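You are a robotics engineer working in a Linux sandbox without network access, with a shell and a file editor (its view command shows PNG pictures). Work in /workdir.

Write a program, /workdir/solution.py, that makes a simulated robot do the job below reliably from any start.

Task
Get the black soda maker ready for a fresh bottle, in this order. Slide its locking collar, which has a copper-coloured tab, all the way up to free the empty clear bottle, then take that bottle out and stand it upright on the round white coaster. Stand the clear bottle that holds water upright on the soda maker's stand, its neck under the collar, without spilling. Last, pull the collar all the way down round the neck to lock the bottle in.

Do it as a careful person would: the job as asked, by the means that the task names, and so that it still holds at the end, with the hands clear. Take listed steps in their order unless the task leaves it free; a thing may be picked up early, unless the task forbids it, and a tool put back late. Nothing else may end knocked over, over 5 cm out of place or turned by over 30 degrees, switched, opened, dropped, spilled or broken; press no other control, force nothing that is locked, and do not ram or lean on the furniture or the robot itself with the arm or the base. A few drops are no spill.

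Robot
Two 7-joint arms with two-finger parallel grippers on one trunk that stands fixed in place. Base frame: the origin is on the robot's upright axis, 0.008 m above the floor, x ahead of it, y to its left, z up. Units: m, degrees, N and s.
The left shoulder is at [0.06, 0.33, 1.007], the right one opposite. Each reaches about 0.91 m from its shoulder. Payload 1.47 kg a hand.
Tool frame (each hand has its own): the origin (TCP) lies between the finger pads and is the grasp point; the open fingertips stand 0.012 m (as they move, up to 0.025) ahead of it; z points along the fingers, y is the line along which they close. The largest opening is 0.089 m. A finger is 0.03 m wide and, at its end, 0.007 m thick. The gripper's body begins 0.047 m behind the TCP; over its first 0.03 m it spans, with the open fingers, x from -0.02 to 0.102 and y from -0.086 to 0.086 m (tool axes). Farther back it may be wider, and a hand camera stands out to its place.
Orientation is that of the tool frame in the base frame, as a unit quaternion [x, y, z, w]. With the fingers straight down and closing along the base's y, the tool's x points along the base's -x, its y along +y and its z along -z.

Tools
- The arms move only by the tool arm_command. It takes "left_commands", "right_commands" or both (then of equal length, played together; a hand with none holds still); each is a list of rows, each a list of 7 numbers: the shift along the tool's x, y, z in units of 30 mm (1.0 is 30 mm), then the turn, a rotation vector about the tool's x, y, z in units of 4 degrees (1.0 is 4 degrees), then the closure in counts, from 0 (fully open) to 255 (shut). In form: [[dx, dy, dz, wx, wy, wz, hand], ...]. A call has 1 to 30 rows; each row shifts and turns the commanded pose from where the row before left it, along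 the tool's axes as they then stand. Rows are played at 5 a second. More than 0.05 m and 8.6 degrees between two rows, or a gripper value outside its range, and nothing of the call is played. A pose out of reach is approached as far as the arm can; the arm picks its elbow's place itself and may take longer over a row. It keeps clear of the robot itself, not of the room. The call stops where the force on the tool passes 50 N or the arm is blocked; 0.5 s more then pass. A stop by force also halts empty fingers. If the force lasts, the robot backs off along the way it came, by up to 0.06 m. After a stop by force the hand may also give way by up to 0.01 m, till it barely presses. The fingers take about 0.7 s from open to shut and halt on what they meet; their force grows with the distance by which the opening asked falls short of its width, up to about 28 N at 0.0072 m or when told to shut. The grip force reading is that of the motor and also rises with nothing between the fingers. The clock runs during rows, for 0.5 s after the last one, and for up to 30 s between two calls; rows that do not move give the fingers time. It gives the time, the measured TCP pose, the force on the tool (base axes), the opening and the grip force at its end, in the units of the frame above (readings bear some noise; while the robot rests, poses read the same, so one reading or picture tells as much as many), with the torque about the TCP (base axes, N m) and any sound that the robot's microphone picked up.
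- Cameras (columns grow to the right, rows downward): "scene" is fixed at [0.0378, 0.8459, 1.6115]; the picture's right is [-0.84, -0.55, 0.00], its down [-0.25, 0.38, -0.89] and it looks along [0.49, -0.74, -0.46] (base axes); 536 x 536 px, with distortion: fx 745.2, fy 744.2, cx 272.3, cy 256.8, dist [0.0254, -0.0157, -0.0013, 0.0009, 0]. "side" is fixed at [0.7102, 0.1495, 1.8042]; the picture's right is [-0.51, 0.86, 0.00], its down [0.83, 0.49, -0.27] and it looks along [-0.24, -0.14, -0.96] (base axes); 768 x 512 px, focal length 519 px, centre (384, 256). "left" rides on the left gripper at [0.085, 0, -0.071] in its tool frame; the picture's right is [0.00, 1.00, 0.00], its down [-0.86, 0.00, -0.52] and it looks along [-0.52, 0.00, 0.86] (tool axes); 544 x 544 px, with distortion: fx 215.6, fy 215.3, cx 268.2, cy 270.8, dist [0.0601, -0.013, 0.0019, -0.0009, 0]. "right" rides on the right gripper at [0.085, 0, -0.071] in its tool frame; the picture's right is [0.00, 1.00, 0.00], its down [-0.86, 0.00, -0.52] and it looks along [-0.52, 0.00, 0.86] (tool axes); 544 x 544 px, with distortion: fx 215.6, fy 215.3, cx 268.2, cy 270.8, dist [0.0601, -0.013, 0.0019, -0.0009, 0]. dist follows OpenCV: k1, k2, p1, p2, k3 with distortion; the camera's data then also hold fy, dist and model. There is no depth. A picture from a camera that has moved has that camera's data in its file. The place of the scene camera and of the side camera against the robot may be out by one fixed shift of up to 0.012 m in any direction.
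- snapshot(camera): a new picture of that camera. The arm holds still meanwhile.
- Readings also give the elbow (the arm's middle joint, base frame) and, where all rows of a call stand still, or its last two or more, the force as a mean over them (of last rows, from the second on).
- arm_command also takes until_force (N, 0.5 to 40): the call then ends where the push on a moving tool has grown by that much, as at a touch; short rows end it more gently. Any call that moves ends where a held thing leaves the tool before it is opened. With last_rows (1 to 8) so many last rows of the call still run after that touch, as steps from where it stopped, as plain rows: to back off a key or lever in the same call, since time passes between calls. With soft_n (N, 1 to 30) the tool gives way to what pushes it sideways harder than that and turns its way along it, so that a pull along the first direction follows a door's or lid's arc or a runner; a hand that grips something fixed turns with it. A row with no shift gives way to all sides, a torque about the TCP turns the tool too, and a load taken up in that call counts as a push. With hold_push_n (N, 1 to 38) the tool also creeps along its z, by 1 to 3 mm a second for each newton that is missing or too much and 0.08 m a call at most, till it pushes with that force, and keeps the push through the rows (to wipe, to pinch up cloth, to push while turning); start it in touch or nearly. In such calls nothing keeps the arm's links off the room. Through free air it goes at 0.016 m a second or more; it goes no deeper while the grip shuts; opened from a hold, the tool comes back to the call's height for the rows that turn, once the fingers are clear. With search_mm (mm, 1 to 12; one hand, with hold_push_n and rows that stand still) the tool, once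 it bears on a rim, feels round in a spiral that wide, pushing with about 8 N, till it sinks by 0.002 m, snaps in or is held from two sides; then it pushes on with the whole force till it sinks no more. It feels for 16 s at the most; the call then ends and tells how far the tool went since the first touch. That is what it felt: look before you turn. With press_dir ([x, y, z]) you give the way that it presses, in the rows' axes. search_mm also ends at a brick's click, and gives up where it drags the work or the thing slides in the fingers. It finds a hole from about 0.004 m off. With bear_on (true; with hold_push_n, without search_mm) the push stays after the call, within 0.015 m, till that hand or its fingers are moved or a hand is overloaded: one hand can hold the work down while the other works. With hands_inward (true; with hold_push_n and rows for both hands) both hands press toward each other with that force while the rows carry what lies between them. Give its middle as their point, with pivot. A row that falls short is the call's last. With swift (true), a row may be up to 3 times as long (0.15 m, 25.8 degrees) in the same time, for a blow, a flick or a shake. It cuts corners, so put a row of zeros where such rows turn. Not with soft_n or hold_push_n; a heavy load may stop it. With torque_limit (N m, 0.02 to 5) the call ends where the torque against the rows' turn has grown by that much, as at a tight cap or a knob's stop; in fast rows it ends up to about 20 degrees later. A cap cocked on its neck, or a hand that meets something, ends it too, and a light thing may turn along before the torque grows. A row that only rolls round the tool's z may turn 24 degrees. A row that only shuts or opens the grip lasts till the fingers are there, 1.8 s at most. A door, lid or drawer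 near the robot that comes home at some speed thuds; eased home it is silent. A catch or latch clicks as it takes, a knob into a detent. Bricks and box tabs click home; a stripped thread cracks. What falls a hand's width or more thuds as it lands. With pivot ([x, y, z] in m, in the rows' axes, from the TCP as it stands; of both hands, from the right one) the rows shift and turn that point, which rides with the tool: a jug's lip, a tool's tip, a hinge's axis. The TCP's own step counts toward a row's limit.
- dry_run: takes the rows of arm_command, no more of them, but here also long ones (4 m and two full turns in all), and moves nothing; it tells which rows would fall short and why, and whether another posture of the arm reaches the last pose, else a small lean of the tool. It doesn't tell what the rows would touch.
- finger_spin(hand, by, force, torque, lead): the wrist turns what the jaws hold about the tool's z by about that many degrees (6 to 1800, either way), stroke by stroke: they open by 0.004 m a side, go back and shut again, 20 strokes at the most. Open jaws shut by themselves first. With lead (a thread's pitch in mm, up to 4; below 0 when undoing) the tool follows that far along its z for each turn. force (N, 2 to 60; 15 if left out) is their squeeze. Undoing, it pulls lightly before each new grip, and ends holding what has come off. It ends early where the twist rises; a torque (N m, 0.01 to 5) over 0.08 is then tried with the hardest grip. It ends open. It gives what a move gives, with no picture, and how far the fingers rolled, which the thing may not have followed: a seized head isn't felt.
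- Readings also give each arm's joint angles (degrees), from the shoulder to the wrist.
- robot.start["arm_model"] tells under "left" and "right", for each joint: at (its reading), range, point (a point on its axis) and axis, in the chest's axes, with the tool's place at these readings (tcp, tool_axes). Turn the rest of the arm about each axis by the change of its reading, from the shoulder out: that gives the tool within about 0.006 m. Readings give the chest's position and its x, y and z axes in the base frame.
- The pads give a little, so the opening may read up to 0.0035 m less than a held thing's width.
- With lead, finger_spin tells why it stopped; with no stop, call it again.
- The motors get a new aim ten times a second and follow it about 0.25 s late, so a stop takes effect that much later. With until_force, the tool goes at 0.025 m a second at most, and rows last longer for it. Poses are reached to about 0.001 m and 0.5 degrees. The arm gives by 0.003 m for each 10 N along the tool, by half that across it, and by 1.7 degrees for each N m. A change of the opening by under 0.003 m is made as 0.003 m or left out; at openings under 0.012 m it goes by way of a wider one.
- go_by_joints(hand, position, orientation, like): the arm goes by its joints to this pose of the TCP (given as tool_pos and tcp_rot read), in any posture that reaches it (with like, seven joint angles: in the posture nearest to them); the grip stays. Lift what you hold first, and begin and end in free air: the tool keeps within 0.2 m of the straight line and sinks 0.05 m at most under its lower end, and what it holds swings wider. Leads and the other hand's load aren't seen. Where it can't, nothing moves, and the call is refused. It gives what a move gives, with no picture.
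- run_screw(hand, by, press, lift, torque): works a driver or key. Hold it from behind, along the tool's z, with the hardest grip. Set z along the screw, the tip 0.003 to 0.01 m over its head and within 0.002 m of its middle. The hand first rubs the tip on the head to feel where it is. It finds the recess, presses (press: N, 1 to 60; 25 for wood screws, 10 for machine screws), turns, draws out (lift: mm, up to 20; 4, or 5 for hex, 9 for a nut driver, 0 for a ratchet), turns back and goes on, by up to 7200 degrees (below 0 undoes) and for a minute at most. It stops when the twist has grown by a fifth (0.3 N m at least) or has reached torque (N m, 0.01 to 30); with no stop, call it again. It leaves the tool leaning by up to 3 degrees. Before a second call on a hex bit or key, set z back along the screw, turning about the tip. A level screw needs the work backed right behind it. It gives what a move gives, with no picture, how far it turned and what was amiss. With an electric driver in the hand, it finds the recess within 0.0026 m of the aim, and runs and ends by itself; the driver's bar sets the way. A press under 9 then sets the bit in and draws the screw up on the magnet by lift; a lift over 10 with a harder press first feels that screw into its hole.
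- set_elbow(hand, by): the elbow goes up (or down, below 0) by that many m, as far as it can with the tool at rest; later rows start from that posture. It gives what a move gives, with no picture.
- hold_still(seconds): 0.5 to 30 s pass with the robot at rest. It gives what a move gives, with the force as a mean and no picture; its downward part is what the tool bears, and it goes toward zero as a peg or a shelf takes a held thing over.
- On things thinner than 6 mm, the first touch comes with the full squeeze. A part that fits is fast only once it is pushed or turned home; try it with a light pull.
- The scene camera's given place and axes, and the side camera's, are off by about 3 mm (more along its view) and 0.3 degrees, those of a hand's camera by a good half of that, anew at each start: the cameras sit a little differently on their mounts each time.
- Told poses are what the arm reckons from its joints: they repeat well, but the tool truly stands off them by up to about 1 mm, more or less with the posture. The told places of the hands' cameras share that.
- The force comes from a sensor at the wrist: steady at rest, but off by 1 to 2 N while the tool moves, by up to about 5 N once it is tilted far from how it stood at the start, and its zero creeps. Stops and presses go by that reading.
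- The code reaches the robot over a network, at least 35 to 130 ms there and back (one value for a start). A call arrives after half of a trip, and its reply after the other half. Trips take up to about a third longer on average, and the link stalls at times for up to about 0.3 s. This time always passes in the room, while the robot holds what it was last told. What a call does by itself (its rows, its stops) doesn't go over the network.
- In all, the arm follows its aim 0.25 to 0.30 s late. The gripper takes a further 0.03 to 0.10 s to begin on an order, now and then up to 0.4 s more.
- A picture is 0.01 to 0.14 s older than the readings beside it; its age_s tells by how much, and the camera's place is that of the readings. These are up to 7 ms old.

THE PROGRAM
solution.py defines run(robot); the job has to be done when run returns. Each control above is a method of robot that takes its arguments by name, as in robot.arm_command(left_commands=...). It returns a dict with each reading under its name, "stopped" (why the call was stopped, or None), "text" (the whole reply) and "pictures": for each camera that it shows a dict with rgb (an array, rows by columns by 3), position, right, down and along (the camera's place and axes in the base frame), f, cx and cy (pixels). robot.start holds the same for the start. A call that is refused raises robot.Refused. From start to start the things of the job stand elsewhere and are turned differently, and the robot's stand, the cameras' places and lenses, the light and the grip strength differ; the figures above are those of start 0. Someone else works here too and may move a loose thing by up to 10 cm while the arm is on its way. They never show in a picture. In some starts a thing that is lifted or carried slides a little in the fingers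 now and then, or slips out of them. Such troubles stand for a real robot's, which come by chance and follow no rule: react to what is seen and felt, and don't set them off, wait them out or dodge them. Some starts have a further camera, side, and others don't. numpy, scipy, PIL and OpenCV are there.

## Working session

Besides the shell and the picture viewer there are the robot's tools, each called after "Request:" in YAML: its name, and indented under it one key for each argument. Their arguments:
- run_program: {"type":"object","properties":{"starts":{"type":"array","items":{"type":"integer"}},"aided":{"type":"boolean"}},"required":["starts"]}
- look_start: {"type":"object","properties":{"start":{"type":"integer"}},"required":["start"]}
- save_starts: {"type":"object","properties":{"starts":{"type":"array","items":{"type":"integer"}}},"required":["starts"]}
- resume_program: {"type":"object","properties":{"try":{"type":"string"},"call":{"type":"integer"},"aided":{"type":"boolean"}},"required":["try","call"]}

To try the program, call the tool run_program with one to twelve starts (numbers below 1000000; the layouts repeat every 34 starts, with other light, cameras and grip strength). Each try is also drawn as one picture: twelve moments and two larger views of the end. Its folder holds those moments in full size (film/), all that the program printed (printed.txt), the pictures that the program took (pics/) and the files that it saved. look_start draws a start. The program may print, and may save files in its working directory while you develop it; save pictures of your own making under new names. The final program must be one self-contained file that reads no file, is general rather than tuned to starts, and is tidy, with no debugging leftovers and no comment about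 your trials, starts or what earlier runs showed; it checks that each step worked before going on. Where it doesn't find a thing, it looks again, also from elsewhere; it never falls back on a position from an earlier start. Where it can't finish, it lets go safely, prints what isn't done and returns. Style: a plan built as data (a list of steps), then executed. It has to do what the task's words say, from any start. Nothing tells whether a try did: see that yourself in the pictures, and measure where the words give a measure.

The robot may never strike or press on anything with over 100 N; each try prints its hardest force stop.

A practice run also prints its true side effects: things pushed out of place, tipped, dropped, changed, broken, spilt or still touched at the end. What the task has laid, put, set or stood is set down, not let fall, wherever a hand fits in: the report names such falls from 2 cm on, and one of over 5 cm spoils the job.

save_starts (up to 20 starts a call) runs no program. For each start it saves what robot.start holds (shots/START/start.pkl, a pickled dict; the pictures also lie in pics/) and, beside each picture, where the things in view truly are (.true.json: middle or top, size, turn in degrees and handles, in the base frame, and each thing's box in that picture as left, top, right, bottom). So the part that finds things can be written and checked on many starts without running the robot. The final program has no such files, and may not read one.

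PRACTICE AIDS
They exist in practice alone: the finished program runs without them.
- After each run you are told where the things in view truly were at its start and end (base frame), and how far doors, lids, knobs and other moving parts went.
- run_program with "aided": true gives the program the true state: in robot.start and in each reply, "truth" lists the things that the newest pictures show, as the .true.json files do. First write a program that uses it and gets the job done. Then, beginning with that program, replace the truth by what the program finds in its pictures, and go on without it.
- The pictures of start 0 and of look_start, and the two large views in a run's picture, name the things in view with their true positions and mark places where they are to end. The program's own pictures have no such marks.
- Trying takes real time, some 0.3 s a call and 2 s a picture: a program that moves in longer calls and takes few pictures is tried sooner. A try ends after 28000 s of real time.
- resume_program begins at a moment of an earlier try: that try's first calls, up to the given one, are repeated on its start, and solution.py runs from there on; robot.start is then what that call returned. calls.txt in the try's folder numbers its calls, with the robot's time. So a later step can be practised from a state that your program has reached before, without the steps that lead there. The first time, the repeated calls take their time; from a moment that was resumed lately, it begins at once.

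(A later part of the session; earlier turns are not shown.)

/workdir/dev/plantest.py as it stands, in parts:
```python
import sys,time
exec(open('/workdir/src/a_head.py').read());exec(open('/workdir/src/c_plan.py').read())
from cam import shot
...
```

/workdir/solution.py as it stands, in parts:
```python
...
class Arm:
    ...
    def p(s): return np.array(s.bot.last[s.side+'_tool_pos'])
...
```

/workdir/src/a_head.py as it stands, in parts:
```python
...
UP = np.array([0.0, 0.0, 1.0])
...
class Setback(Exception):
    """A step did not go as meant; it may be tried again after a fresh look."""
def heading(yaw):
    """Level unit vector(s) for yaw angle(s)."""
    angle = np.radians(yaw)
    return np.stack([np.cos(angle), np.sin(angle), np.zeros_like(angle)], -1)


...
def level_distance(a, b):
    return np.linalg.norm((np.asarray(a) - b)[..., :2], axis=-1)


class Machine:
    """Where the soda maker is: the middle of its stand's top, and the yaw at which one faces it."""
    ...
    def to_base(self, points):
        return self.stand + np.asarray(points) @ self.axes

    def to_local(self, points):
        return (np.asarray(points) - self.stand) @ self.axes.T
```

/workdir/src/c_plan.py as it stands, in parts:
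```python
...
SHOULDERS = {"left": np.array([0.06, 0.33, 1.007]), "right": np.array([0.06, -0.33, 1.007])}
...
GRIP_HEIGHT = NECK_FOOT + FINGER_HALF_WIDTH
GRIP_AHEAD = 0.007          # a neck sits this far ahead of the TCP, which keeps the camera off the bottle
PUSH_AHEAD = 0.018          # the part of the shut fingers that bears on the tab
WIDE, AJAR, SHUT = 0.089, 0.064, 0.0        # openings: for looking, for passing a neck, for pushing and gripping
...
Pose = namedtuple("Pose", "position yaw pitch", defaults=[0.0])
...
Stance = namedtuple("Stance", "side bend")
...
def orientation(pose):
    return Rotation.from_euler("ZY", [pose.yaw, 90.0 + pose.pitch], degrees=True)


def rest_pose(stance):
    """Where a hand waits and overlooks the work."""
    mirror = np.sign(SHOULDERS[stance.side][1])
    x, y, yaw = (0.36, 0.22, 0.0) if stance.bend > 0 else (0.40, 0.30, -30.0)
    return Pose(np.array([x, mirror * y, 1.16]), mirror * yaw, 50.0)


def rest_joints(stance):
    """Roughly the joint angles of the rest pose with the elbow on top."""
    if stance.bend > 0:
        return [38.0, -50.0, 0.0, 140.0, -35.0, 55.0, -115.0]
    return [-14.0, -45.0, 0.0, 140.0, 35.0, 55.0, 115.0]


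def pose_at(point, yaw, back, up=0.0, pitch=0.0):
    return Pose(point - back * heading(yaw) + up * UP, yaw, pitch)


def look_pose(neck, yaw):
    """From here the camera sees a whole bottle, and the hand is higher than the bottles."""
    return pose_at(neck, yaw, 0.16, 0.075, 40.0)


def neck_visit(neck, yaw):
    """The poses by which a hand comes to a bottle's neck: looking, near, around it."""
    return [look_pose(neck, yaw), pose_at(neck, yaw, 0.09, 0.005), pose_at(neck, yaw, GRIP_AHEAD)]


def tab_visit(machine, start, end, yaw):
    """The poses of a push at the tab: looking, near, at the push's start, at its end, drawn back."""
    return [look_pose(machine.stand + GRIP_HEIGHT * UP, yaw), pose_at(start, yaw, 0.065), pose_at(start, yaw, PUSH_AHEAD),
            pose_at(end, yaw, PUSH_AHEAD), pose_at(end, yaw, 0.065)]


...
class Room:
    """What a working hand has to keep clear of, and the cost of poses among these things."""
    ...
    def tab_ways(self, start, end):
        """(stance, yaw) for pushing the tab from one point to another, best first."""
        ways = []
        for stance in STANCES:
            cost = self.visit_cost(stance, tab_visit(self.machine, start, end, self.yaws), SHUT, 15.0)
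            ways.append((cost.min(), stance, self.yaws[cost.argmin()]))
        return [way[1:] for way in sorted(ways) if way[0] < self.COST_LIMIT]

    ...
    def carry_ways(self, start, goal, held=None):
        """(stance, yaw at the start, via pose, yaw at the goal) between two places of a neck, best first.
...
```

```bash
cd /workdir && cat > src/d_hand.py <<'E'
# ---------------------------------------------------------------- moving a hand

FAST, CARRYING, GENTLE, CREEPING = 0.15, 0.06, 0.025, 0.01      # mean speeds, m/s


class Hand:
    """One arm with its gripper. Keeps the commanded pose, as the rows of a command are steps from it."""

    def __init__(self, robot, readings, side):
        self.robot, self.readings, self.side = robot, readings, side
        self.stance = Stance(side, 1 if readings[side + "_joint angles"][6] < 0 else -1)
        self.opening = WIDE
        self.resting = False
        self.aim = self.position, self.rotation

    @property
    def position(self):
        return np.array(self.readings[self.side + "_tool_pos"])

    @property
    def rotation(self):
        return Rotation.from_quat(self.readings[self.side + "_tcp_rot"])

    @property
    def width(self):
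        return self.readings[self.side + "_grip_width"]

    def rows(self, poses, speed=None):
        """Rows that ease from each pose to the next; without a speed, one long row for each."""
        closure = round(255 * (1.0 - self.opening / WIDE))
        position, rotation = self.aim
        rows = []
        for pose in poses:
            shift, turn = pose.position - position, (orientation(pose) * rotation.inv()).as_rotvec()
            count = int(5 * max(np.linalg.norm(shift), 0.31 * np.linalg.norm(turn)) / speed) + 1 if speed else 1
            time = np.linspace(0.0, 1.0, count + 1)
            for part in np.diff(time * time * (3 - 2 * time) if speed and speed > GENTLE else time):
                step = rotation.inv().apply([part * shift / 0.03, part * np.degrees(turn) / 4.0])
                rows.append(step.ravel().tolist() + [closure])
                rotation = Rotation.from_rotvec(part * turn) * rotation
            position = pose.position
        return rows

    def play(self, rows, **guards):
        """Returns why the rows were stopped, or None."""
        for first in range(0, len(rows), 30):
            self.readings.update(self.robot.arm_command(**{self.side + "_commands": rows[first:first + 30]}, **guards))
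            if self.readings["stopped"]:
                self.aim = self.position, self.rotation
                break
        return self.readings["stopped"]

    def move(self, poses, speed, **guards):
        """Go through the poses. Returns why the move was stopped, or None."""
        rows = self.rows(poses, speed)
        self.aim, self.resting = (poses[-1].position, orientation(poses[-1])), False
        stopped = self.play(rows, **guards)
        if not stopped and np.linalg.norm(self.position - self.aim[0]) > 0.012:
            raise Setback(f"the {self.side} hand fell short of its aim")
        return stopped

    def go(self, poses, speed, **guards):
        """A move that nothing should stop."""
        stopped = self.move(poses, speed, **guards)
        if stopped:
            raise Setback(stopped)

    def can_follow(self, poses):
        return "fall short" not in self.robot.dry_run(**{self.side + "_commands": self.rows(poses)})["text"]

    def set_opening(self, opening):
        self.opening = opening
        self.play([[0.0] * 6 + [round(255 * (1.0 - opening / WIDE))]] * 3)

    def load(self):
        """The downward force on the hand at rest."""
        self.readings.update(self.robot.hold_still(seconds=0.5))
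        return -self.readings[self.side + "_force"][2]

    def rest(self, stance=None):
        """Go to the rest pose, from free air, and take up the stance there."""
        self.opening = WIDE
        if not self.resting:
            self.go([rest_pose(self.stance)], FAST)
        if not self.resting or stance not in (None, self.stance):
            self.stance = stance or self.stance
            pose = rest_pose(self.stance)
            self.readings.update(self.robot.go_by_joints(
                hand=self.side, position=pose.position.tolist(), orientation=orientation(pose).as_quat().tolist(),
                like=rest_joints(self.stance)))
            self.aim = pose.position, orientation(pose)
        self.resting = True


E
python3 - <<'E'
s=open('/workdir/src/c_plan.py').read()
s=s.replace("[38.0, -50.0, 0.0, 140.0, -35.0, 55.0, -115.0]","[38.0, -58.0, 0.0, 143.0, -32.0, 65.0, -134.0]").replace("[-14.0, -45.0, 0.0, 140.0, 35.0, 55.0, 115.0]","[-14.0, -52.0, 0.0, 140.0, 33.0, 64.0, 129.0]")
open('/workdir/src/c_plan.py','w').write(s)
E
cat > dev/collect.py <<'E'
import pickle
np.set_printoptions(precision=4,suppress=True,linewidth=200)
class Spy:
    def __init__(s,robot):
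        s.r=robot;s.start=robot.start;s.Refused=robot.Refused;s.meta=[];s.last=robot.start;s.tag='start';s.truth={}
        for c in robot.start['pictures']: s.meta.append(dict(cam=c,tag='start',truth=robot.start.get('truth'),read=s.read()))
    def read(s): return {k:v for k,v in s.last.items() if k not in('pictures','text','truth','arm_model')}
    def __getattr__(s,name):
        def f(**kw):
            r=getattr(s.r,name)(**kw)
            if name=='snapshot':
                s.meta.append(dict(cam=kw['camera'],tag=s.tag,truth=r.get('truth'),read=s.read()));pickle.dump(s.meta,open('meta.pkl','wb'))
                T=r.get('truth')
                if T:print('   pic',len(s.meta)-1,kw['camera'],s.tag,[(t['centre'][:2],t['foot_top_z'][0],t['tilt']) for t in T if t['name']=='soda bottle'],[t['centre'][:2] for t in T if 'coaster' in t['name']],[t['now'] for t in T if 'collar' in t['name']])
            elif name=='dry_run': print('   dry',r['text'])
            else:
                s.last=r;k=kw.get('hand') or ('left' if 'left_commands' in kw else 'right' if 'right_commands' in kw else s.k);s.k=k
                e=(Rotation.from_quat(r[k+'_tcp_rot']).as_euler('ZYZ',degrees=True)-[0,90,0]).round(1)
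                snd=[l for l in r['text'].split('\n') if not l.startswith(('left','right','clock','chest','stopped'))]
                print('  ',name[:4],k[0],r['clock'],r[k+'_tool_pos'],e,'F',r[k+'_force'],'M',r[k+'_moment'],'w',r[k+'_grip_width'],r[k+'_finger_force'],'q',np.round(r[k+'_joint angles']).astype(int),(r['stopped'] or '')[:130],snd or '')
            return r
        return f
def run(robot):
    robot=Spy(robot);rd=dict(robot.start);H={s:Hand(robot,rd,s) for s in SHOULDERS};G=GRIP_HEIGHT*UP
    T=robot.start['truth'];st=[t for t in T if t['name']=='soda maker stand'][0];M=Machine(st['top'],st['yaw']+90)
    K={'empty':M.stand}
    def upd(T):
        bs=[np.array([*t['centre'][:2],t['foot_top_z'][0]]) for t in T if t['name']=='soda bottle']
        if len(bs)==2: K['empty'],K['full']=bs
        elif bs and 'full' in K: K[min(('empty','full'),key=lambda n:level_distance(K[n],bs[0]))]=bs[0]
        for t in T:
            if 'coaster' in t['name']:K['coaster']=np.array(t['centre'])+0.003*UP
        if len(bs)==2 and sw[0] is None: sw[0]=level_distance(bs[0],M.stand)>0.02
        if len(bs)==2 and sw[0]: K['full'],K['empty']=bs
    sw=[None];upd(T)
    def look(tag,*cams):
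        robot.tag=tag
        for c in cams:
            if c in robot.start['pictures']: upd(robot.snapshot(camera=c)['truth'])
    def room(*names): return Room(M,[K[n] for n in names],[h.stance for h in H.values()])
    def use(stance):
        for h in H.values():
            if h.side!=stance.side:h.rest()
        h=H[stance.side]
        if h.stance!=stance:h.rest(stance)
        return h
    def slide(z0,z1,other):
        a,b=M.to_base([-.053,0,z0]),M.to_base([-.053,0,z1]);sg=np.sign(z1-z0)
        stance,yaw=room(other).tab_ways(a,b)[0];print('TAB',stance,yaw-M.yaw)
        h=use(stance);P=tab_visit(M,a,b,yaw);h.can_follow(P)
        h.go(P[:1],FAST);look('tab look',h.side)
        h.go([pose_at(a,yaw,0.075)],FAST);look('tab near',h.side);h.set_opening(SHUT)
        h.go(P[2:3],GENTLE,until_force=4)
        h.go([pose_at(b-sg*0.008*UP,yaw,PUSH_AHEAD)],GENTLE,until_force=40);h.load()
        h.move([pose_at(b+sg*0.008*UP,yaw,PUSH_AHEAD)],CREEPING,until_force=10);print('END',h.position[2]-M.stand[2],h.load())
        e=b-sg*0.006*UP
        h.go([pose_at(e,yaw,PUSH_AHEAD),pose_at(e,yaw,0.065)],CARRYING);h.set_opening(WIDE);look('tab after',h.side)
        h.go(P[:1],FAST);look('tab done',h.side)
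    def carry(name,goal,other):
        stance,y0,via,y1=room(other).carry_ways(K[name]+G,goal()+G)[0];print('CARRY',name,stance,y0-M.yaw,y1-M.yaw)
        h=use(stance);o=[s for s in H if s!=h.side][0];b=K[name]
        h.can_follow(neck_visit(b+G,y0)+[via]+neck_visit(goal()+G,y1)[::-1])
        def check():
            if level_distance(b,K[name])>0.01:
                h.go([look_pose(b+G,y0)],FAST);raise Setback('MOVED '+robot.tag)
        P=neck_visit(b+G,y0)
        h.go(P[:1],FAST);look(name+' look',h.side,o);check()
        h.opening=AJAR;h.go(P[1:2],FAST);look(name+' near',h.side);check()
        h.go(P[2:],GENTLE,until_force=4);look(name+' around',h.side)
        if level_distance(b,K[name])>0.01:h.go(P[1:2],FAST)
        check()
        f0=h.load();h.set_opening(SHUT)
        z=M.stand[2]+GRIP_HEIGHT+0.007
        at=lambda p,y,z=z:pose_at(np.array([p[0],p[1],z]),y,GRIP_AHEAD)
        try:
            h.go([at(b,y0)],GENTLE);print('WEIGHT',h.load()-f0);look(name+' lifted',h.side,o)
            h.go([at(via.position,via.yaw)],CARRYING);h.load();look(name+' via',h.side,o,'scene','side')
            for k in range(3):
                g=goal()
                h.go([at(g,y1)],CARRYING);look(name+' over',h.side,o,'scene','side')
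                if level_distance(g,goal())<0.005:break
                print('GOAL MOVED')
            h.move([at(g,y1,g[2]+GRIP_HEIGHT-0.008)],CREEPING,until_force=3 if name=='empty' else 7);print('DOWN',h.position[2]-g[2]);h.load()
        except Setback as e:
            print('SLIP?',e);h.load();look(name+' lost',h.side,o,'scene','side')
            y1=h.rotation.as_euler('ZYZ',degrees=True)[0];g=h.position+GRIP_AHEAD*heading(y1)-G
        h.set_opening(AJAR);look(name+' open',h.side)
        P=neck_visit(g+G,y1)
        h.go(P[1:2],CARRYING);look(name+' after',h.side);h.opening=WIDE
        h.go(P[:1],FAST);look(name+' done',h.side,o,'scene','side')
        if level_distance(K[name],goal())>0.008:raise Setback('NOT THERE')
    for h in H.values():h.rest()
    look('rest','left','right','scene','side')
    steps=[(slide,.218,.2615,'full'),(carry,'empty',lambda:K['coaster'],'full'),(carry,'full',lambda:M.stand,'empty'),(slide,.31,.267,'empty')]
    if M.to_local(K['full'])[1]<0.11:steps.insert(0,(carry,'full',lambda:M.to_base([-.08,.2,-.02]),'empty'))
    for f,*a in steps:
        for k in range(3):
            try:f(*a);break
            except Setback as e:print('SETBACK',e)
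        else:break
    for h in H.values():h.rest()
    look('end','left','right','scene','side')
    print('\n'*1+'.'*2500)
E
cat src/a_head.py src/c_plan.py src/d_hand.py dev/collect.py | sed "s/    print('\\\\n'\*1+'.'\*2500)/    print(' '*2500)/" > solution.py; tail -2 solution.py
```

```text
    look('end','left','right','scene','side')
    print(' '*2500)
```

Request:
run_program:
  starts: [1,7,19,24]
  aided: true

```text
start 1: the program ran to its end; ended at 131 s after 122 calls; force stops 0; side effects: none; picture: runs/005_start1/film.png
truly, at the start (base frame, m): soda maker sealing collar middle [0.711, -0.044, 1.048], slid to 0.0358 (shut 0.0, open 0.036); soda bottle middle [0.717, -0.044, 0.922], turned 3.0 degrees; blank coaster middle [0.549, -0.226, 0.782], turned -165.0 degrees; soda bottle middle [0.567, 0.18, 0.902], turned 54.0 degrees; soda maker stand top [0.717, -0.044, 0.799], turned -87.0 degrees
truly, at the end (base frame, m): soda maker sealing collar middle [0.71, -0.045, 1.048], slid to 0.0357 (shut 0.0, open 0.036); soda bottle middle [0.547, -0.226, 0.908], turned -7.0 degrees; blank coaster middle [0.549, -0.226, 0.782], turned -165.0 degrees; soda bottle middle [0.718, -0.044, 0.922], turned 44.0 degrees; soda maker stand top [0.717, -0.045, 0.799], turned -87.0 degrees; vitamin bottle cap middle [0.539, 0.328, 0.917], turned -80.0 degrees; lipstick cap middle [0.49, 0.266, 0.831], turned -86.0 degrees; vitamin bottle middle [0.539, 0.328, 0.849], turned -80.0 degrees; lipstick middle [0.49, 0.266, 0.812], turned -86.0 degrees; toner bottle lid middle [0.597, 0.451, 0.946], turned to -0.0 degrees (shut 0.0, open 130.0); face cream jar lid middle [0.511, 0.397, 0.827], turned -95.0 degrees; micellar water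 bottle lid middle [0.707, 0.351, 0.966], turned to -0.0 degrees (shut 0.0, open 130.0); face cream jar middle [0.511, 0.397, 0.804], turned -95.0 degrees; mouthwash bottle cap middle [0.704, 0.446, 1.012], turned -87.0 degrees; soda maker gas button middle [0.759, -0.043, 1.205], slid to -0.0 (shut 0.0, open 0.005); earbud case middle [0.503, 0.031, 0.79], turned -80.0 degrees
truly, parts that move: soda maker sealing collar slides from 0 (shut) to 36 (open) mm: 35.8 at the start, -0 to 35.8 on the way, 35.7 at the end; toner bottle lid turns from 0 (shut) to 130 (open) degrees: -0 at the start, -0 to -0 on the way, -0 at the end; micellar water bottle lid turns from 0 (shut) to 130 (open) degrees: -0 at the start, -0 to -0 on the way, -0 at the end; soda maker gas button slides from 0 (shut) to 5 (open) mm: -0 at the start, -0 to -0 on the way, -0 at the end; blush compact lid turns from 0 (shut) to 120 (open) degrees: -0 at the start, -0 to -0 on the way, -0 at the end

start 7: the program ran to its end; ended at 123 s after 119 calls; force stops 0; side effects: none; picture: runs/005_start7/film.png
truly, at the start (base frame, m): soda maker sealing collar middle [0.71, -0.108, 1.046], slid to 0.0358 (shut 0.0, open 0.036); soda bottle middle [0.715, -0.112, 0.919], turned -46.0 degrees; blank coaster middle [0.535, -0.045, 0.779], turned 49.0 degrees; soda bottle middle [0.77, 0.099, 0.899], turned -19.0 degrees; soda maker stand top [0.715, -0.112, 0.796], turned -136.0 degrees
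truly, at the end (base frame, m): soda maker sealing collar middle [0.71, -0.108, 1.046], slid to 0.0358 (shut 0.0, open 0.036); soda bottle middle [0.536, -0.045, 0.905], turned -46.0 degrees; blank coaster middle [0.535, -0.045, 0.779], turned 49.0 degrees; soda bottle middle [0.715, -0.113, 0.919], turned -34.0 degrees; soda maker stand top [0.715, -0.112, 0.796], turned -136.0 degrees; lens solution bottle cap middle [0.656, -0.26, 0.929], turned -143.0 degrees; soda maker gas button middle [0.744, -0.142, 1.202], slid to -0.0 (shut 0.0, open 0.005); hair wax jar lid middle [0.579, -0.234, 0.811], turned -132.0 degrees; hair wax jar middle [0.579, -0.234, 0.795], turned -132.0 degrees; lens solution bottle middle [0.656, -0.26, 0.853], turned -143.0 degrees; hoodie middle [0.304, -0.661, 1.139], turned -135.0 degrees; soda maker middle [0.751, -0.15, 0.988], turned -136.0 degrees
truly, parts that move: soda maker sealing collar slides from 0 (shut) to 36 (open) mm: 35.8 at the start, -0 to 35.8 on the way, 35.8 at the end; soda maker gas button slides from 0 (shut) to 5 (open) mm: -0 at the start, -0 to -0 on the way, -0 at the end; blush compact lid turns from 0 (shut) to 120 (open) degrees: -0 at the start, -0 to -0 on the way, -0 at the end; micellar water bottle lid turns from 0 (shut) to 130 (open) degrees: -0 at the start, -0 to -0 on the way, -0 at the end

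start 19: the program ran to its end; ended at 66 s after 68 calls; force stops 2, the hardest at 65 N; side effects: soda maker was pushed out of place; picture: runs/005_start19/film.png
truly, at the start (base frame, m): soda maker sealing collar middle [0.719, -0.085, 1.031], slid to 0.0358 (shut 0.0, open 0.036); soda bottle middle [0.725, -0.086, 0.905], turned -5.0 degrees; blank coaster middle [0.557, -0.234, 0.765], turned -26.0 degrees; soda bottle middle [0.585, -0.081, 0.885], turned -96.0 degrees; soda maker stand top [0.725, -0.086, 0.782], turned -95.0 degrees
truly, at the end (base frame, m): soda maker sealing collar middle [0.642, -0.081, 1.031], slid to 0.0358 (shut 0.0, open 0.036); soda bottle middle [0.648, -0.081, 0.905], turned -5.0 degrees; blank coaster middle [0.557, -0.234, 0.765], turned -26.0 degrees; soda bottle middle [0.666, 0.119, 0.885], turned -76.0 degrees; soda maker stand top [0.648, -0.081, 0.782], turned -95.0 degrees; soda maker gas button middle [0.69, -0.085, 1.188], slid to -0.0 (shut 0.0, open 0.005); vitamin bottle cap middle [0.601, 0.307, 0.9], turned -88.0 degrees; lipstick cap middle [0.543, 0.252, 0.814], turned -94.0 degrees; lipstick middle [0.543, 0.252, 0.795], turned -94.0 degrees; vitamin bottle middle [0.601, 0.307, 0.832], turned -88.0 degrees; soda maker middle [0.701, -0.086, 0.974], turned -95.0 degrees; toner bottle lid middle [0.675, 0.421, 0.929], turned to -0.0 degrees (shut 0.0, open 130.0); face cream jar lid middle [0.582, 0.379, 0.81], turned -103.0 degrees
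truly, parts that move: soda maker sealing collar slides from 0 (shut) to 36 (open) mm: 35.8 at the start, 35.1 to 35.8 on the way, 35.8 at the end; toner bottle lid turns from 0 (shut) to 130 (open) degrees: -0 at the start, -0 to -0 on the way, -0 at the end; soda maker gas button slides from 0 (shut) to 5 (open) mm: -0 at the start, -0 to -0 on the way, -0 at the end; blush compact lid turns from 0 (shut) to 120 (open) degrees: -0 at the start, -0 to -0 on the way, -0 at the end; micellar water bottle lid turns from 0 (shut) to 130 (open) degrees: -0 at the start, -0 to -0 on the way, -0 at the end

start 24: the program ran to its end; ended at 131 s after 128 calls; force stops 0; side effects: vitamin bottle tipped; vitamin bottle was pushed out of place; picture: runs/005_start24/film.png
truly, at the start (base frame, m): soda maker sealing collar middle [0.726, -0.101, 1.042], slid to 0.0358 (shut 0.0, open 0.036); soda bottle middle [0.733, -0.101, 0.915], turned 1.0 degrees; blank coaster middle [0.618, -0.122, 0.776], turned 85.0 degrees; soda bottle middle [0.679, 0.197, 0.895], turned -94.0 degrees; soda maker stand top [0.733, -0.101, 0.793], turned -89.0 degrees
truly, at the end (base frame, m): soda maker sealing collar middle [0.725, -0.103, 1.042], slid to 0.0355 (shut 0.0, open 0.036); soda bottle middle [0.618, -0.122, 0.901], turned 6.0 degrees; blank coaster middle [0.618, -0.122, 0.776], turned 85.0 degrees; soda bottle middle [0.734, -0.101, 0.916], turned -132.0 degrees; soda maker stand top [0.732, -0.102, 0.793], turned -89.0 degrees; toner bottle lid middle [0.63, 0.397, 0.939], turned to -0.0 degrees (shut 0.0, open 130.0); lipstick cap middle [0.516, 0.216, 0.824], turned -88.0 degrees; face cream jar lid middle [0.542, 0.346, 0.82], turned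 -97.0 degrees; mouthwash bottle cap middle [0.736, 0.389, 1.005], turned -89.0 degrees; lipstick middle [0.516, 0.216, 0.806], turned -88.0 degrees; face cream jar middle [0.542, 0.346, 0.798], turned -97.0 degrees; micellar water bottle lid middle [0.742, 0.299, 0.959], turned to -0.0 degrees (shut 0.0, open 130.0); toner bottle middle [0.631, 0.397, 0.854], turned -96.0 degrees; dental floss middle [0.521, 0.436, 0.779], turned -85.0 degrees; vitamin bottle middle [0.646, 0.306, 0.802], turned -115.0 degrees; soda maker gas button middle [0.774, -0.102, 1.198], slid to -0.0 (shut 0.0, open 0.005)
truly, parts that move: soda maker sealing collar slides from 0 (shut) to 36 (open) mm: 35.8 at the start, -0 to 35.8 on the way, 35.5 at the end; toner bottle lid turns from 0 (shut) to 130 (open) degrees: -0 at the start, -0 to -0 on the way, -0 at the end; micellar water bottle lid turns from 0 (shut) to 130 (open) degrees: -0 at the start, -0 to -0 on the way, -0 at the end; soda maker gas button slides from 0 (shut) to 5 (open) mm: -0 at the start, -0 to -0 on the way, -0 at the end; blush compact lid turns from 0 (shut) to 120 (open) degrees: -0 at the start, -0 to -0 on the way, -0 at the end
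```

```bash
cd /workdir; grep -v "^ *$" runs/005_start19/printed.txt | sed -n '40,75p' | sed 's/ M \[[^]]*\]//' | cut -c1-230; python3 - <<'E'
import pickle
for i,m in enumerate(pickle.load(open('runs/005_start19/meta.pkl','rb'))):
    print(i,m['tag'],m['read']['clock'],[t['top'][0] for t in m['truth'] if 'stand' in t['name']],end='; ')
print()
for i,m in enumerate(pickle.load(open('runs/005_start24/meta.pkl','rb'))):
    v=[(t['name'][-3:],t['centre']) for t in m['truth'] if 'vitamin' in t['name']]
    if v:print(i,m['tag'],v)
E
```

```text
   pic 22 left full open [([0.725, -0.086], 0.782, 0), ([0.666, 0.119], 0.762, 0)] [[0.557, -0.234]] [0.0358]
   arm_ l 37.4 [0.5716, 0.12, 1.0069] [0. 0. 0.] F [-0.3, 1.7, -0.4] w 0.0635 0.1 q [  17   -1   17  143 -139   60  -23]  
   pic 23 left full after [([0.725, -0.086], 0.782, 0), ([0.666, 0.119], 0.762, 0)] [[0.557, -0.234]] [0.0358]
   arm_ l 39.6 [0.5024, 0.1196, 1.0771] [ 0.  40.1  0.3] F [-0.5, 1.0, 0.0] w 0.0884 0.1 q [  24  -23    5  140  -50   27 -112]  
   pic 24 left full done [([0.725, -0.086], 0.782, 0), ([0.666, 0.119], 0.762, 0)] [[0.557, -0.234]] [0.0358]
   pic 25 right full done [([0.725, -0.086], 0.782, 0), ([0.666, 0.119], 0.762, 0)] [[0.557, -0.234]] [0.0358]
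   pic 26 scene full done [([0.725, -0.086], 0.782, 0), ([0.666, 0.119], 0.762, 0)] [[0.557, -0.234]] [0.0358]
   pic 27 side full done [([0.725, -0.086], 0.782, 0), ([0.666, 0.119], 0.762, 0)] [[0.557, -0.234]] [0.0358]
TAB Stance(side='right', bend=1) 0.0
   arm_ l 41.9 [0.3589, 0.2196, 1.1591] [-0.3 49.8 -0. ] F [-0.2, 0.6, -0.1] w 0.0884 0.2 q [  38  -58   -2  144  -28   63 -138]  
   go_b l 42.7 [0.3602, 0.2203, 1.1596] [-0.1 49.8  0.1] F [-0.2, 1.0, 0.2] w 0.0884 0.0 q [  41  -58   -4  143  -30   64 -137]  
   dry every row is in reach
   arm_ r 45.1 [0.5659, -0.072, 1.096] [-5.2 40.1 -0.2] F [0.4, 0.4, -0.1] w 0.0887 0.0 q [  30   -7    4  120  -53   37 -105]  
   pic 28 right tab look [([0.725, -0.086], 0.782, 0), ([0.666, 0.119], 0.762, 0)] [[0.557, -0.234]] [0.0358]
   arm_ r 47.4 [0.5971, -0.0751, 0.999] [-4.8  0.1 -0.2] F [-0.1, 1.0, -0.1] w 0.0887 0.1 q [  30   10   10  132 -129   65  -30]  
   pic 29 right tab near [([0.725, -0.086], 0.782, 0), ([0.666, 0.119], 0.762, 0)] [[0.557, -0.234]] [0.0358]
   arm_ r 49.2 [0.597, -0.0749, 0.9992] [-4.8  0.1 -0.2] F [-0.1, 0.9, 0.0] w 0.0 18.8 q [  30   10   10  132 -129   65  -30]  
   arm_ r 52.2 [0.6536, -0.0805, 0.9988] [-4.9  0.1 -0.2] F [-0.1, 1.0, -0.1] w 0.0 18.4 q [  27   16    8  123 -134   61  -30]  
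   arm_ r 54.4 [0.6551, -0.0839, 1.0205] [-5.   2.  -0.7] F [6.8, 0.6, -18.1] w 0.0 21.6 q [  26   13    7  122 -131   56  -34]  
SETBACK the right hand fell short of its aim
TAB Stance(side='right', bend=1) 0.0
   dry every row is in reach
   arm_ r 56.6 [0.565, -0.0717, 1.096] [-5.1 40.2 -0.1] F [0.6, 1.0, 0.1] w 0.0 19.0 q [  27   -7    7  121  -52   36 -106]  
   pic 30 right tab look [([0.648, -0.081], 0.782, 0), ([0.666, 0.119], 0.762, 0)] [[0.557, -0.234]] [0.0358]
   arm_ r 58.7 [0.5867, -0.0699, 1.0504] [-5.   3.3  0.8] F [0.5, 0.2, 3.0] w 0.0 19.4 q [  26    2   13  131 -122   56  -38] stopped in row 8 (right hand): the force on the tool passed its limit at 65 N (the readings are from aft
SETBACK stopped in row 8 (right hand): the force on the tool passed its limit at 65 N (the readings are from after the stop); the commanded pose is now the measured one
TAB Stance(side='right', bend=1) 0.0
   dry every row is in reach
   arm_ r 60.7 [0.5664, -0.0724, 1.096] [-5.  40.7  0.1] F [0.3, 0.7, -0.3] w 0.0 19.2 q [  26   -7    7  120  -51   36 -107]  ['stops so far: 1, the hardest at 65 N']
   pic 31 right tab look [([0.648, -0.081], 0.782, 0), ([0.666, 0.119], 0.762, 0)] [[0.557, -0.234]] [0.0358]
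   arm_ r 62.8 [0.5873, -0.07, 1.0511] [-5.   4.5  1.3] F [-0.9, -0.5, 4.0] w 0.0 19.0 q [  25    1   14  131 -121   54  -39] stopped in row 8 (right hand): the force on the tool passed its limit at 60 N (the readings are from aft
SETBACK stopped in row 8 (right hand): the force on the tool passed its limit at 60 N (the readings are from after the stop); the commanded pose is now the measured one
   arm_ r 65.3 [0.3611, -0.2212, 1.1617] [ 0.5 50.7  0.2] F [0.3, 0.6, -0.6] w 0.0887 0.1 q [  46  -58   -7  142  -33   67 -134]  ['stops so far: 2, the hardest at 65 N']
   go_b r 66.2 [0.3601, -0.2201, 1.1597] [ 0.1 49.9  0.2] F [0.1, 0.8, -0.4] w 0.0887 0.0 q [  41  -58   -4  143  -30   64 -136]  ['stops so far: 2, the hardest at 65 N']
   pic 32 left end [([0.648, -0.081], 0.782, 0), ([0.666, 0.119], 0.762, 0)] [[0.557, -0.234]] [0.0358]
   pic 33 right end [([0.648, -0.081], 0.782, 0), ([0.666, 0.119], 0.762, 0)] [[0.557, -0.234]] [0.0358]
0 start 0.0 [0.725]; 1 start 0.0 [0.725]; 2 start 0.0 [0.725]; 3 start 0.0 [0.725]; 4 rest 6.6 [0.725]; 5 rest 6.6 [0.725]; 6 rest 6.6 [0.725]; 7 rest 6.6 [0.725]; 8 full look 10.2 [0.725]; 9 full look 10.2 [0.725]; 10 full near 12.5 [0.725]; 11 full around 16.5 [0.725]; 12 full lifted 22.0 [0.725]; 13 full lifted 22.0 [0.725]; 14 full via 25.7 [0.725]; 15 full via 25.7 [0.725]; 16 full via 25.7 [0.725]; 17 full via 25.7 [0.725]; 18 full over 28.3 [0.725]; 19 full over 28.3 [0.725]; 20 full over 28.3 [0.725]; 21 full over 28.3 [0.725]; 22 full open 35.1 [0.725]; 23 full after 37.4 [0.725]; 24 full done 39.6 [0.725]; 25 full done 39.6 [0.725]; 26 full done 39.6 [0.725]; 27 full done 39.6 [0.725]; 28 tab look 45.1 [0.725]; 29 tab near 47.4 [0.725]; 30 tab look 56.6 [0.648]; 31 tab look 60.7 [0.648]; 32 end 66.2 [0.648]; 33 end 66.2 [0.648];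 34 end 66.2 [0.648]; 35 end 66.2 [0.648]; 
4 rest [('cap', [0.568, 0.277, 0.91]), ('tle', [0.568, 0.277, 0.842])]
5 rest [('cap', [0.568, 0.277, 0.91]), ('tle', [0.568, 0.277, 0.842])]
6 rest [('cap', [0.568, 0.277, 0.91]), ('tle', [0.568, 0.277, 0.842])]
7 rest [('cap', [0.568, 0.277, 0.91]), ('tle', [0.568, 0.277, 0.842])]
8 tab look [('cap', [0.568, 0.277, 0.91]), ('tle', [0.568, 0.277, 0.842])]
9 tab near [('cap', [0.568, 0.277, 0.91])]
10 tab after [('cap', [0.568, 0.277, 0.91])]
11 tab done [('cap', [0.568, 0.277, 0.91]), ('tle', [0.568, 0.277, 0.842])]
12 empty look [('cap', [0.568, 0.277, 0.91]), ('tle', [0.568, 0.277, 0.842])]
13 empty look [('cap', [0.568, 0.277, 0.91]), ('tle', [0.568, 0.277, 0.842])]
14 empty near [('cap', [0.568, 0.277, 0.91])]
15 empty around [('cap', [0.568, 0.277, 0.91])]
16 empty lifted [('cap', [0.568, 0.277, 0.91])]
17 empty lifted [('cap', [0.568, 0.277, 0.91])]
18 empty via [('cap', [0.568, 0.277, 0.91])]
19 empty via [('cap', [0.568, 0.277, 0.91])]
20 empty via [('cap', [0.568, 0.277, 0.91])]
21 empty via [('cap', [0.568, 0.277, 0.91])]
22 empty over [('cap', [0.568, 0.277, 0.91])]
23 empty over [('cap', [0.568, 0.277, 0.91])]
24 empty over [('cap', [0.568, 0.277, 0.91])]
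25 empty over [('cap', [0.568, 0.277, 0.91])]
26 empty open [('cap', [0.568, 0.277, 0.91])]
27 empty after [('cap', [0.568, 0.277, 0.91])]
28 empty done [('cap', [0.568, 0.277, 0.91]), ('tle', [0.568, 0.277, 0.842])]
29 empty done [('cap', [0.568, 0.277, 0.91]), ('tle', [0.568, 0.277, 0.842])]
30 empty done [('cap', [0.568, 0.277, 0.91]), ('tle', [0.568, 0.277, 0.842])]
31 empty done [('cap', [0.568, 0.277, 0.91]), ('tle', [0.568, 0.277, 0.842])]
32 full look [('cap', [0.568, 0.277, 0.91]), ('tle', [0.568, 0.277, 0.842])]
33 full look [('cap', [0.568, 0.277, 0.91]), ('tle', [0.568, 0.277, 0.842])]
34 full near [('cap', [0.568, 0.277, 0.91]), ('tle', [0.568, 0.277, 0.842])]
35 full look [('cap', [0.567, 0.276, 0.91]), ('tle', [0.567, 0.276, 0.842])]
36 full look [('cap', [0.567, 0.276, 0.91]), ('tle', [0.567, 0.276, 0.842])]
37 full near [('cap', [0.567, 0.276, 0.91]), ('tle', [0.567, 0.276, 0.842])]
38 full around [('cap', [0.71, 0.268, 0.803]), ('tle', [0.644, 0.286, 0.803])]
39 full lifted [('cap', [0.706, 0.274, 0.802]), ('tle', [0.646, 0.306, 0.802])]
40 full lifted [('cap', [0.706, 0.274, 0.802]), ('tle', [0.646, 0.306, 0.802])]
41 full via [('cap', [0.706, 0.274, 0.802])]
42 full via [('cap', [0.706, 0.274, 0.802])]
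43 full via [('cap', [0.706, 0.274, 0.802])]
44 full via [('cap', [0.706, 0.274, 0.802])]
59 end [('tle', [0.646, 0.306, 0.802])]
60 end [('tle', [0.646, 0.306, 0.802])]
61 end [('tle', [0.646, 0.306, 0.802])]
62 end [('tle', [0.646, 0.306, 0.802])]
```

View /workdir/runs/005_start24/film.png

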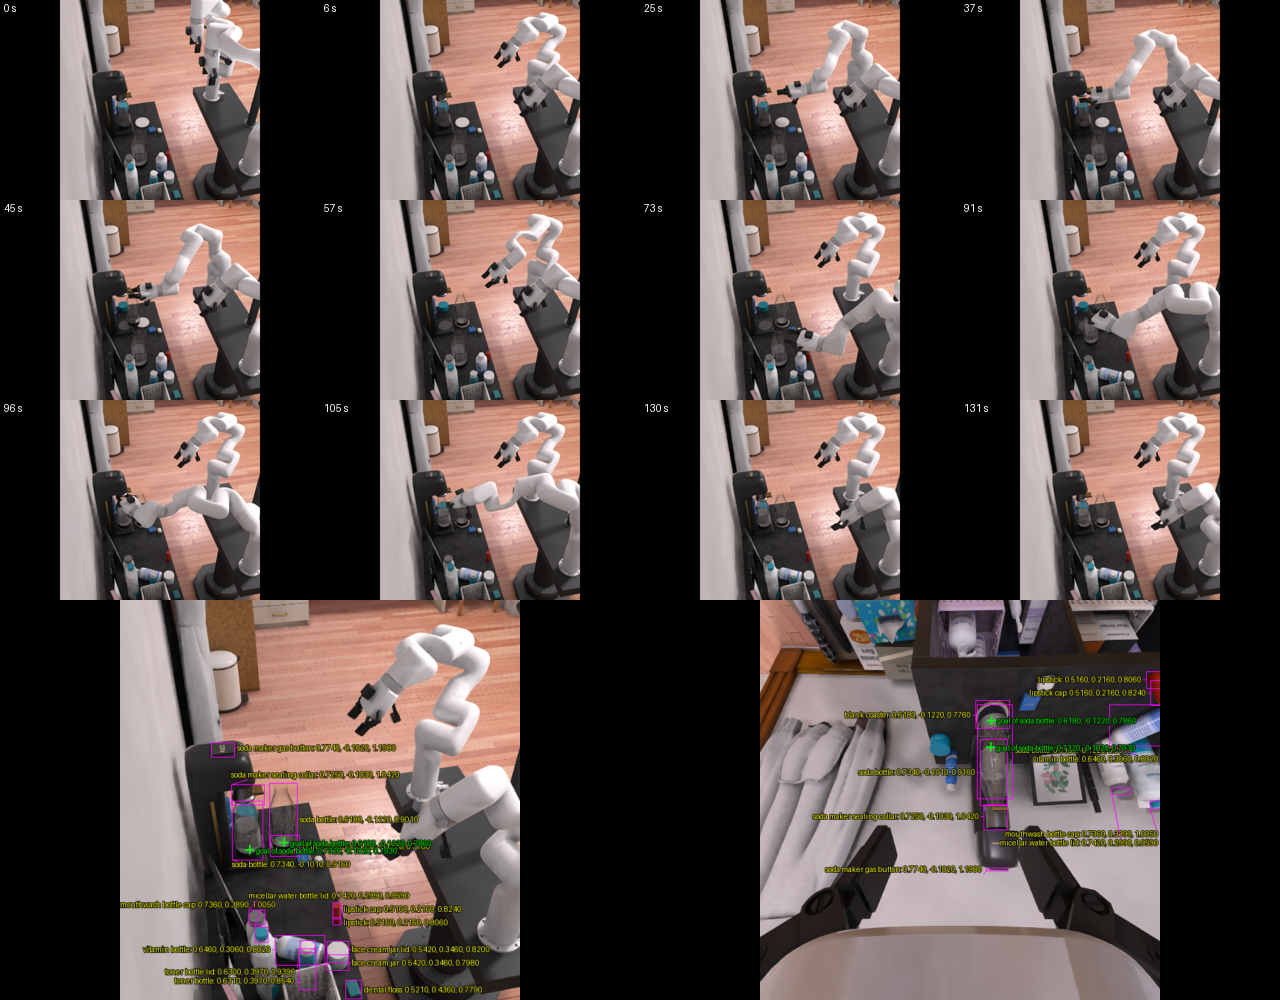

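```bash
cd /workdir && for s in 1 7 24; do echo == $s; grep -B5 -A0 "^END" runs/005_start$s/printed.txt | sed 's/ q \[[^]]*\]//' | cut -c1-170; grep -E "SETBACK|SLIP|MOVED|WEIGHT|DOWN|CARRY|TAB|dry" runs/005_start$s/printed.txt | grep -v "every row"| cut -c1-150; done; grep "54.4" runs/005_start19/printed.txt
```

```text
== 1
   arm_ r 16.9 [0.6469, -0.0481, 1.0173] [3.1 0.  0. ] F [2.7, -1.6, 1.5] M [0.03, 0.24, 0.3] w 0.0 23.2  
   arm_ r 19.2 [0.647, -0.0478, 1.0517] [3.2 0.1 0. ] F [4.5, -1.2, -1.8] M [0.01, 0.31, 0.31] w 0.0 21.8  
   hold r 20.3 [0.6468, -0.0479, 1.0517] [3.3 0.1 0.1] F [3.0, -1.9, -1.2] M [0.02, 0.29, 0.3] w 0.0 22.5  
   arm_ r 22.9 [0.647, -0.0482, 1.0604] [3.2 0.5 0. ] F [1.5, -2.6, -5.3] M [0.03, 0.38, 0.34] w 0.0 22.2 stopped in row 9 (right hand): the force on the tool changed by 
   hold r 24.1 [0.6467, -0.0481, 1.0601] [3.2 0.2 0. ] F [1.2, -3.9, -5.3] M [0.05, 0.34, 0.31] w 0.0 21.6  
END 0.26139999999999997 5.3
--
   arm_ r 113.8 [0.6473, -0.0483, 1.1089] [ 3.  -0.1  0.2] F [2.8, -1.7, 1.4] M [0.03, 0.23, 0.3] w 0.0 22.8  
   arm_ r 115.9 [0.6476, -0.0483, 1.0753] [ 3.1 -0.3  0.3] F [2.7, -2.3, 4.2] M [0.02, 0.24, 0.33] w 0.0 21.8  
   hold r 117.0 [0.6476, -0.0483, 1.0749] [ 3.2 -0.2  0.2] F [2.8, -2.1, 4.1] M [0.02, 0.24, 0.32] w 0.0 21.9  
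   arm_ r 119.4 [0.6466, -0.0483, 1.0661] [ 3.  -0.8  0.2] F [0.1, -3.0, 11.6] M [-0.01, 0.15, 0.28] w 0.0 21.9  
   hold r 120.5 [0.6466, -0.0483, 1.0661] [ 2.9 -0.7  0.1] F [0.1, -3.3, 11.8] M [-0.01, 0.13, 0.34] w 0.0 22.5  
END 0.2671 -11.8
TAB Stance(side='right', bend=1) 0.0
CARRY empty Stance(side='right', bend=1) 0.0 -10.0
WEIGHT 1.2
DOWN 0.24129999999999996
CARRY full Stance(side='left', bend=1) 0.0 -10.0
WEIGHT 7.0
DOWN 0.24029999999999985
TAB Stance(side='right', bend=1) 0.0
== 7
   arm_ l 23.1 [0.6689, -0.0594, 1.0145] [-56.1  -0.   -0.1] F [0.3, -0.1, -0.1] M [0.07, -0.06, -0.04] w 0.0 22.7  
   arm_ l 25.3 [0.6681, -0.0593, 1.049] [-56.1   0.2  -0. ] F [0.3, -0.5, -3.7] M [0.11, -0.04, -0.02] w 0.0 22.0  
   hold l 26.4 [0.6682, -0.0593, 1.0491] [-56.1   0.1  -0.1] F [0.1, -0.6, -3.4] M [0.11, -0.04, -0.01] w 0.0 22.2  
   arm_ l 28.9 [0.668, -0.0588, 1.0574] [-56.1   0.5  -0.2] F [-0.7, -0.2, -7.5] M [0.16, -0.01, 0.03] w 0.0 22.2 stopped in row 9 (left hand): the force on the tool chan
   hold l 30.0 [0.6681, -0.0589, 1.0573] [-56.2   0.    0. ] F [-0.2, -0.6, -5.7] M [0.18, 0.01, -0.02] w 0.0 22.1  
END 0.26139999999999985 5.7
--
   arm_ l 105.9 [0.6687, -0.0578, 1.1057] [-56.   -0.3  -0.2] F [0.4, -0.1, 0.1] M [0.07, -0.05, -0.06] w 0.0 22.8  
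   arm_ l 107.9 [0.6683, -0.0582, 1.0717] [-56.   -0.4  -0.1] F [0.6, 0.2, 2.6] M [0.08, -0.07, -0.05] w 0.0 21.8  
   hold l 108.9 [0.6683, -0.0582, 1.0716] [-56.2  -0.4  -0.1] F [0.5, 0.1, 2.8] M [0.09, -0.05, -0.04] w 0.0 22.6  
   arm_ l 111.3 [0.6681, -0.0581, 1.0631] [-56.2  -1.    0.2] F [-2.1, 1.8, 9.7] M [0.04, -0.09, 0.0] w 0.0 21.5  
   hold l 112.4 [0.6682, -0.0581, 1.0631] [-56.1  -0.8   0.2] F [-1.9, 1.9, 9.7] M [0.04, -0.08, -0.02] w 0.0 22.0  
END 0.2670999999999999 -9.7
TAB Stance(side='left', bend=-1) -10.0
CARRY empty Stance(side='left', bend=-1) -10.0 -10.0
WEIGHT 1.4
DOWN 0.24120000000000008
CARRY full Stance(side='left', bend=-1) 0.0 -15.0
WEIGHT 7.1
DOWN 0.24
TAB Stance(side='left', bend=-1) -10.0
== 24
   arm_ r 16.1 [0.662, -0.1026, 1.0112] [1.1 0.1 0.2] F [0.2, -0.2, 0.3] M [-0.02, 0.03, 0.08] w 0.0 22.7  
   arm_ r 18.4 [0.6618, -0.103, 1.045] [1. 0. 0.] F [-0.6, -2.3, -4.4] M [0.01, 0.09, 0.07] w 0.0 22.0  
   hold r 19.4 [0.6619, -0.1025, 1.0457] [1. 0. 0.] F [-0.1, -2.1, -3.4] M [0.0, 0.07, 0.05] w 0.0 21.9  
   arm_ r 21.9 [0.662, -0.1024, 1.0539] [ 1.1  0.3 -0.1] F [-0.5, -0.7, -7.4] M [-0.01, 0.11, 0.09] w 0.0 22.0 stopped in row 9 (right hand): the force on the tool change
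   hold r 22.9 [0.6621, -0.1024, 1.0537] [ 1.1  0.  -0.1] F [0.1, -0.4, -5.8] M [-0.01, 0.11, 0.09] w 0.0 21.4  
END 0.2609 5.8
--
   arm_ l 113.9 [0.6689, -0.0879, 1.1029] [-54.   0.   0.] F [-0.5, 1.7, 0.8] M [0.09, 0.04, -0.09] w 0.0 21.1  
   arm_ l 115.9 [0.6683, -0.0879, 1.0714] [-54.1  -0.5  -0. ] F [-0.3, 0.9, 4.3] M [0.07, 0.03, -0.12] w 0.0 22.2  
   hold l 117.0 [0.6683, -0.0879, 1.0711] [-54.2  -0.3  -0. ] F [-0.6, 0.9, 4.3] M [0.08, 0.03, -0.1] w 0.0 22.3  
   arm_ l 119.4 [0.6685, -0.087, 1.06] [-54.   -0.7   0.1] F [-2.4, 2.8, 8.8] M [0.1, 0.06, -0.11] w 0.0 22.3  
   hold l 120.4 [0.6685, -0.087, 1.06] [-54.1  -0.7   0.1] F [-2.3, 2.9, 8.7] M [0.1, 0.05, -0.12] w 0.0 22.2  
END 0.267 -8.7
TAB Stance(side='right', bend=1) 0.0
CARRY empty Stance(side='right', bend=1) -5.0 0.0
WEIGHT 1.5999999999999999
DOWN 0.24119999999999997
CARRY full Stance(side='left', bend=-1) -30.0 -65.0
SETBACK stopped in row 6 (left hand): the force on the tool changed by as much as was asked; the commanded pose now lies on the row's line, as far alo
CARRY full Stance(side='left', bend=-1) -30.0 -65.0
WEIGHT 6.800000000000001
DOWN 0.2397999999999999
TAB Stance(side='left', bend=-1) -55.0
   arm_ r 54.4 [0.6551, -0.0839, 1.0205] [-5.   2.  -0.7] F [6.8, 0.6, -18.1] M [0.04, 0.51, -0.1] w 0.0 21.6 q [  26   13    7  122 -131   56  -34]  
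```

```bash
cd /workdir && sed -n '48,56p' runs/005_start19/calls.txt | cut -c1-150; python3 - <<'E'
s=open('dev/collect.py').read()
open('dev/spy.py','w').write(s[:s.index('def run(robot)')])
E
cat > dev/e3.py <<'E'
def run(robot):
    robot=Spy(robot);rd=dict(robot.start);h=Hand(robot,rd,'right');h.opening=SHUT
    p=h.position
    for dz in (6,9,10,11,12,14,16,18,21,24,6):
        try:h.move([Pose(p+dz*0.001*UP,-5.0)],CREEPING)
        except Setback as e:print(e)
        r=robot.r.snapshot(camera='scene')
        print(dz,[(t['name'][-6:],t.get('centre',t.get('top')),t.get('now',t.get('tilt'))) for t in r['truth'] if 'soda' in t['name']])
    print(' '*2500)
E
cat src/a_head.py src/c_plan.py src/d_hand.py dev/spy.py dev/e3.py > solution.py
```

```text
48 45.1 s arm_command
49 45.2 s snapshot
50 47.4 s arm_command
51 47.4 s snapshot
52 49.2 s arm_command
53 52.2 s arm_command
54 54.4 s arm_command
55 54.5 s dry_run
56 56.6 s arm_command
```

Request:
resume_program:
  try: "runs/005_start19"
  call: 53
  aided: true

```text
start 19: the program ran to its end; ended at 65 s after 22 calls; force stops 0; side effects: none; picture: runs/006_start19/film.png
truly, at the start (base frame, m): soda maker sealing collar middle [0.719, -0.085, 1.031], slid to 0.0358 (shut 0.0, open 0.036); soda bottle middle [0.725, -0.086, 0.905], turned -5.0 degrees; blank coaster middle [0.557, -0.234, 0.765], turned -26.0 degrees; soda bottle middle [0.585, -0.081, 0.885], turned -96.0 degrees; soda maker stand top [0.725, -0.086, 0.782], turned -95.0 degrees
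truly, at the end (base frame, m): soda maker sealing collar middle [0.713, -0.085, 1.032], slid to 0.0353 (shut 0.0, open 0.036); soda bottle middle [0.719, -0.085, 0.905], turned -5.0 degrees; blank coaster middle [0.557, -0.234, 0.765], turned -26.0 degrees; soda bottle middle [0.666, 0.119, 0.885], turned -76.0 degrees; soda maker stand top [0.719, -0.085, 0.782], turned -95.0 degrees; soda maker middle [0.771, -0.09, 0.974], turned -95.0 degrees; soda maker gas button middle [0.761, -0.089, 1.188], slid to -0.0 (shut 0.0, open 0.005); lens solution bottle cap middle [0.777, -0.236, 0.915], turned -103.0 degrees; blush compact lid middle [0.567, -0.003, 0.777], turned to -0.0 degrees (shut 0.0, open 120.0); lens solution bottle middle [0.777, -0.236, 0.839], turned -103.0 degrees; blush compact middle [0.568, -0.003, 0.768], turned -93.0 degrees; hair wax jar lid middle [0.701, -0.266, 0.797], turned -92.0 degrees; earbud case middle [0.524, 0.018, 0.773], turned -88.0 degrees; hair wax jar middle [0.701, -0.266, 0.781], turned -92.0 degrees; picture frame middle [0.837, 0.162, 0.867], turned -82.0 degrees; vitamin bottle cap middle [0.601, 0.307, 0.9], turned -88.0 degrees
truly, parts that move: soda maker sealing collar slides from 0 (shut) to 36 (open) mm: 35.8 at the start, 35.2 to 35.8 on the way, 35.3 at the end; toner bottle lid turns from 0 (shut) to 130 (open) degrees: -0 at the start, -0 to -0 on the way, -0 at the end; soda maker gas button slides from 0 (shut) to 5 (open) mm: -0 at the start, -0 to -0 on the way, -0 at the end; blush compact lid turns from 0 (shut) to 120 (open) degrees: -0 at the start, -0 to -0 on the way, -0 at the end; micellar water bottle lid turns from 0 (shut) to 130 (open) degrees: -0 at the start, -0 to -0 on the way, -0 at the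 end
```

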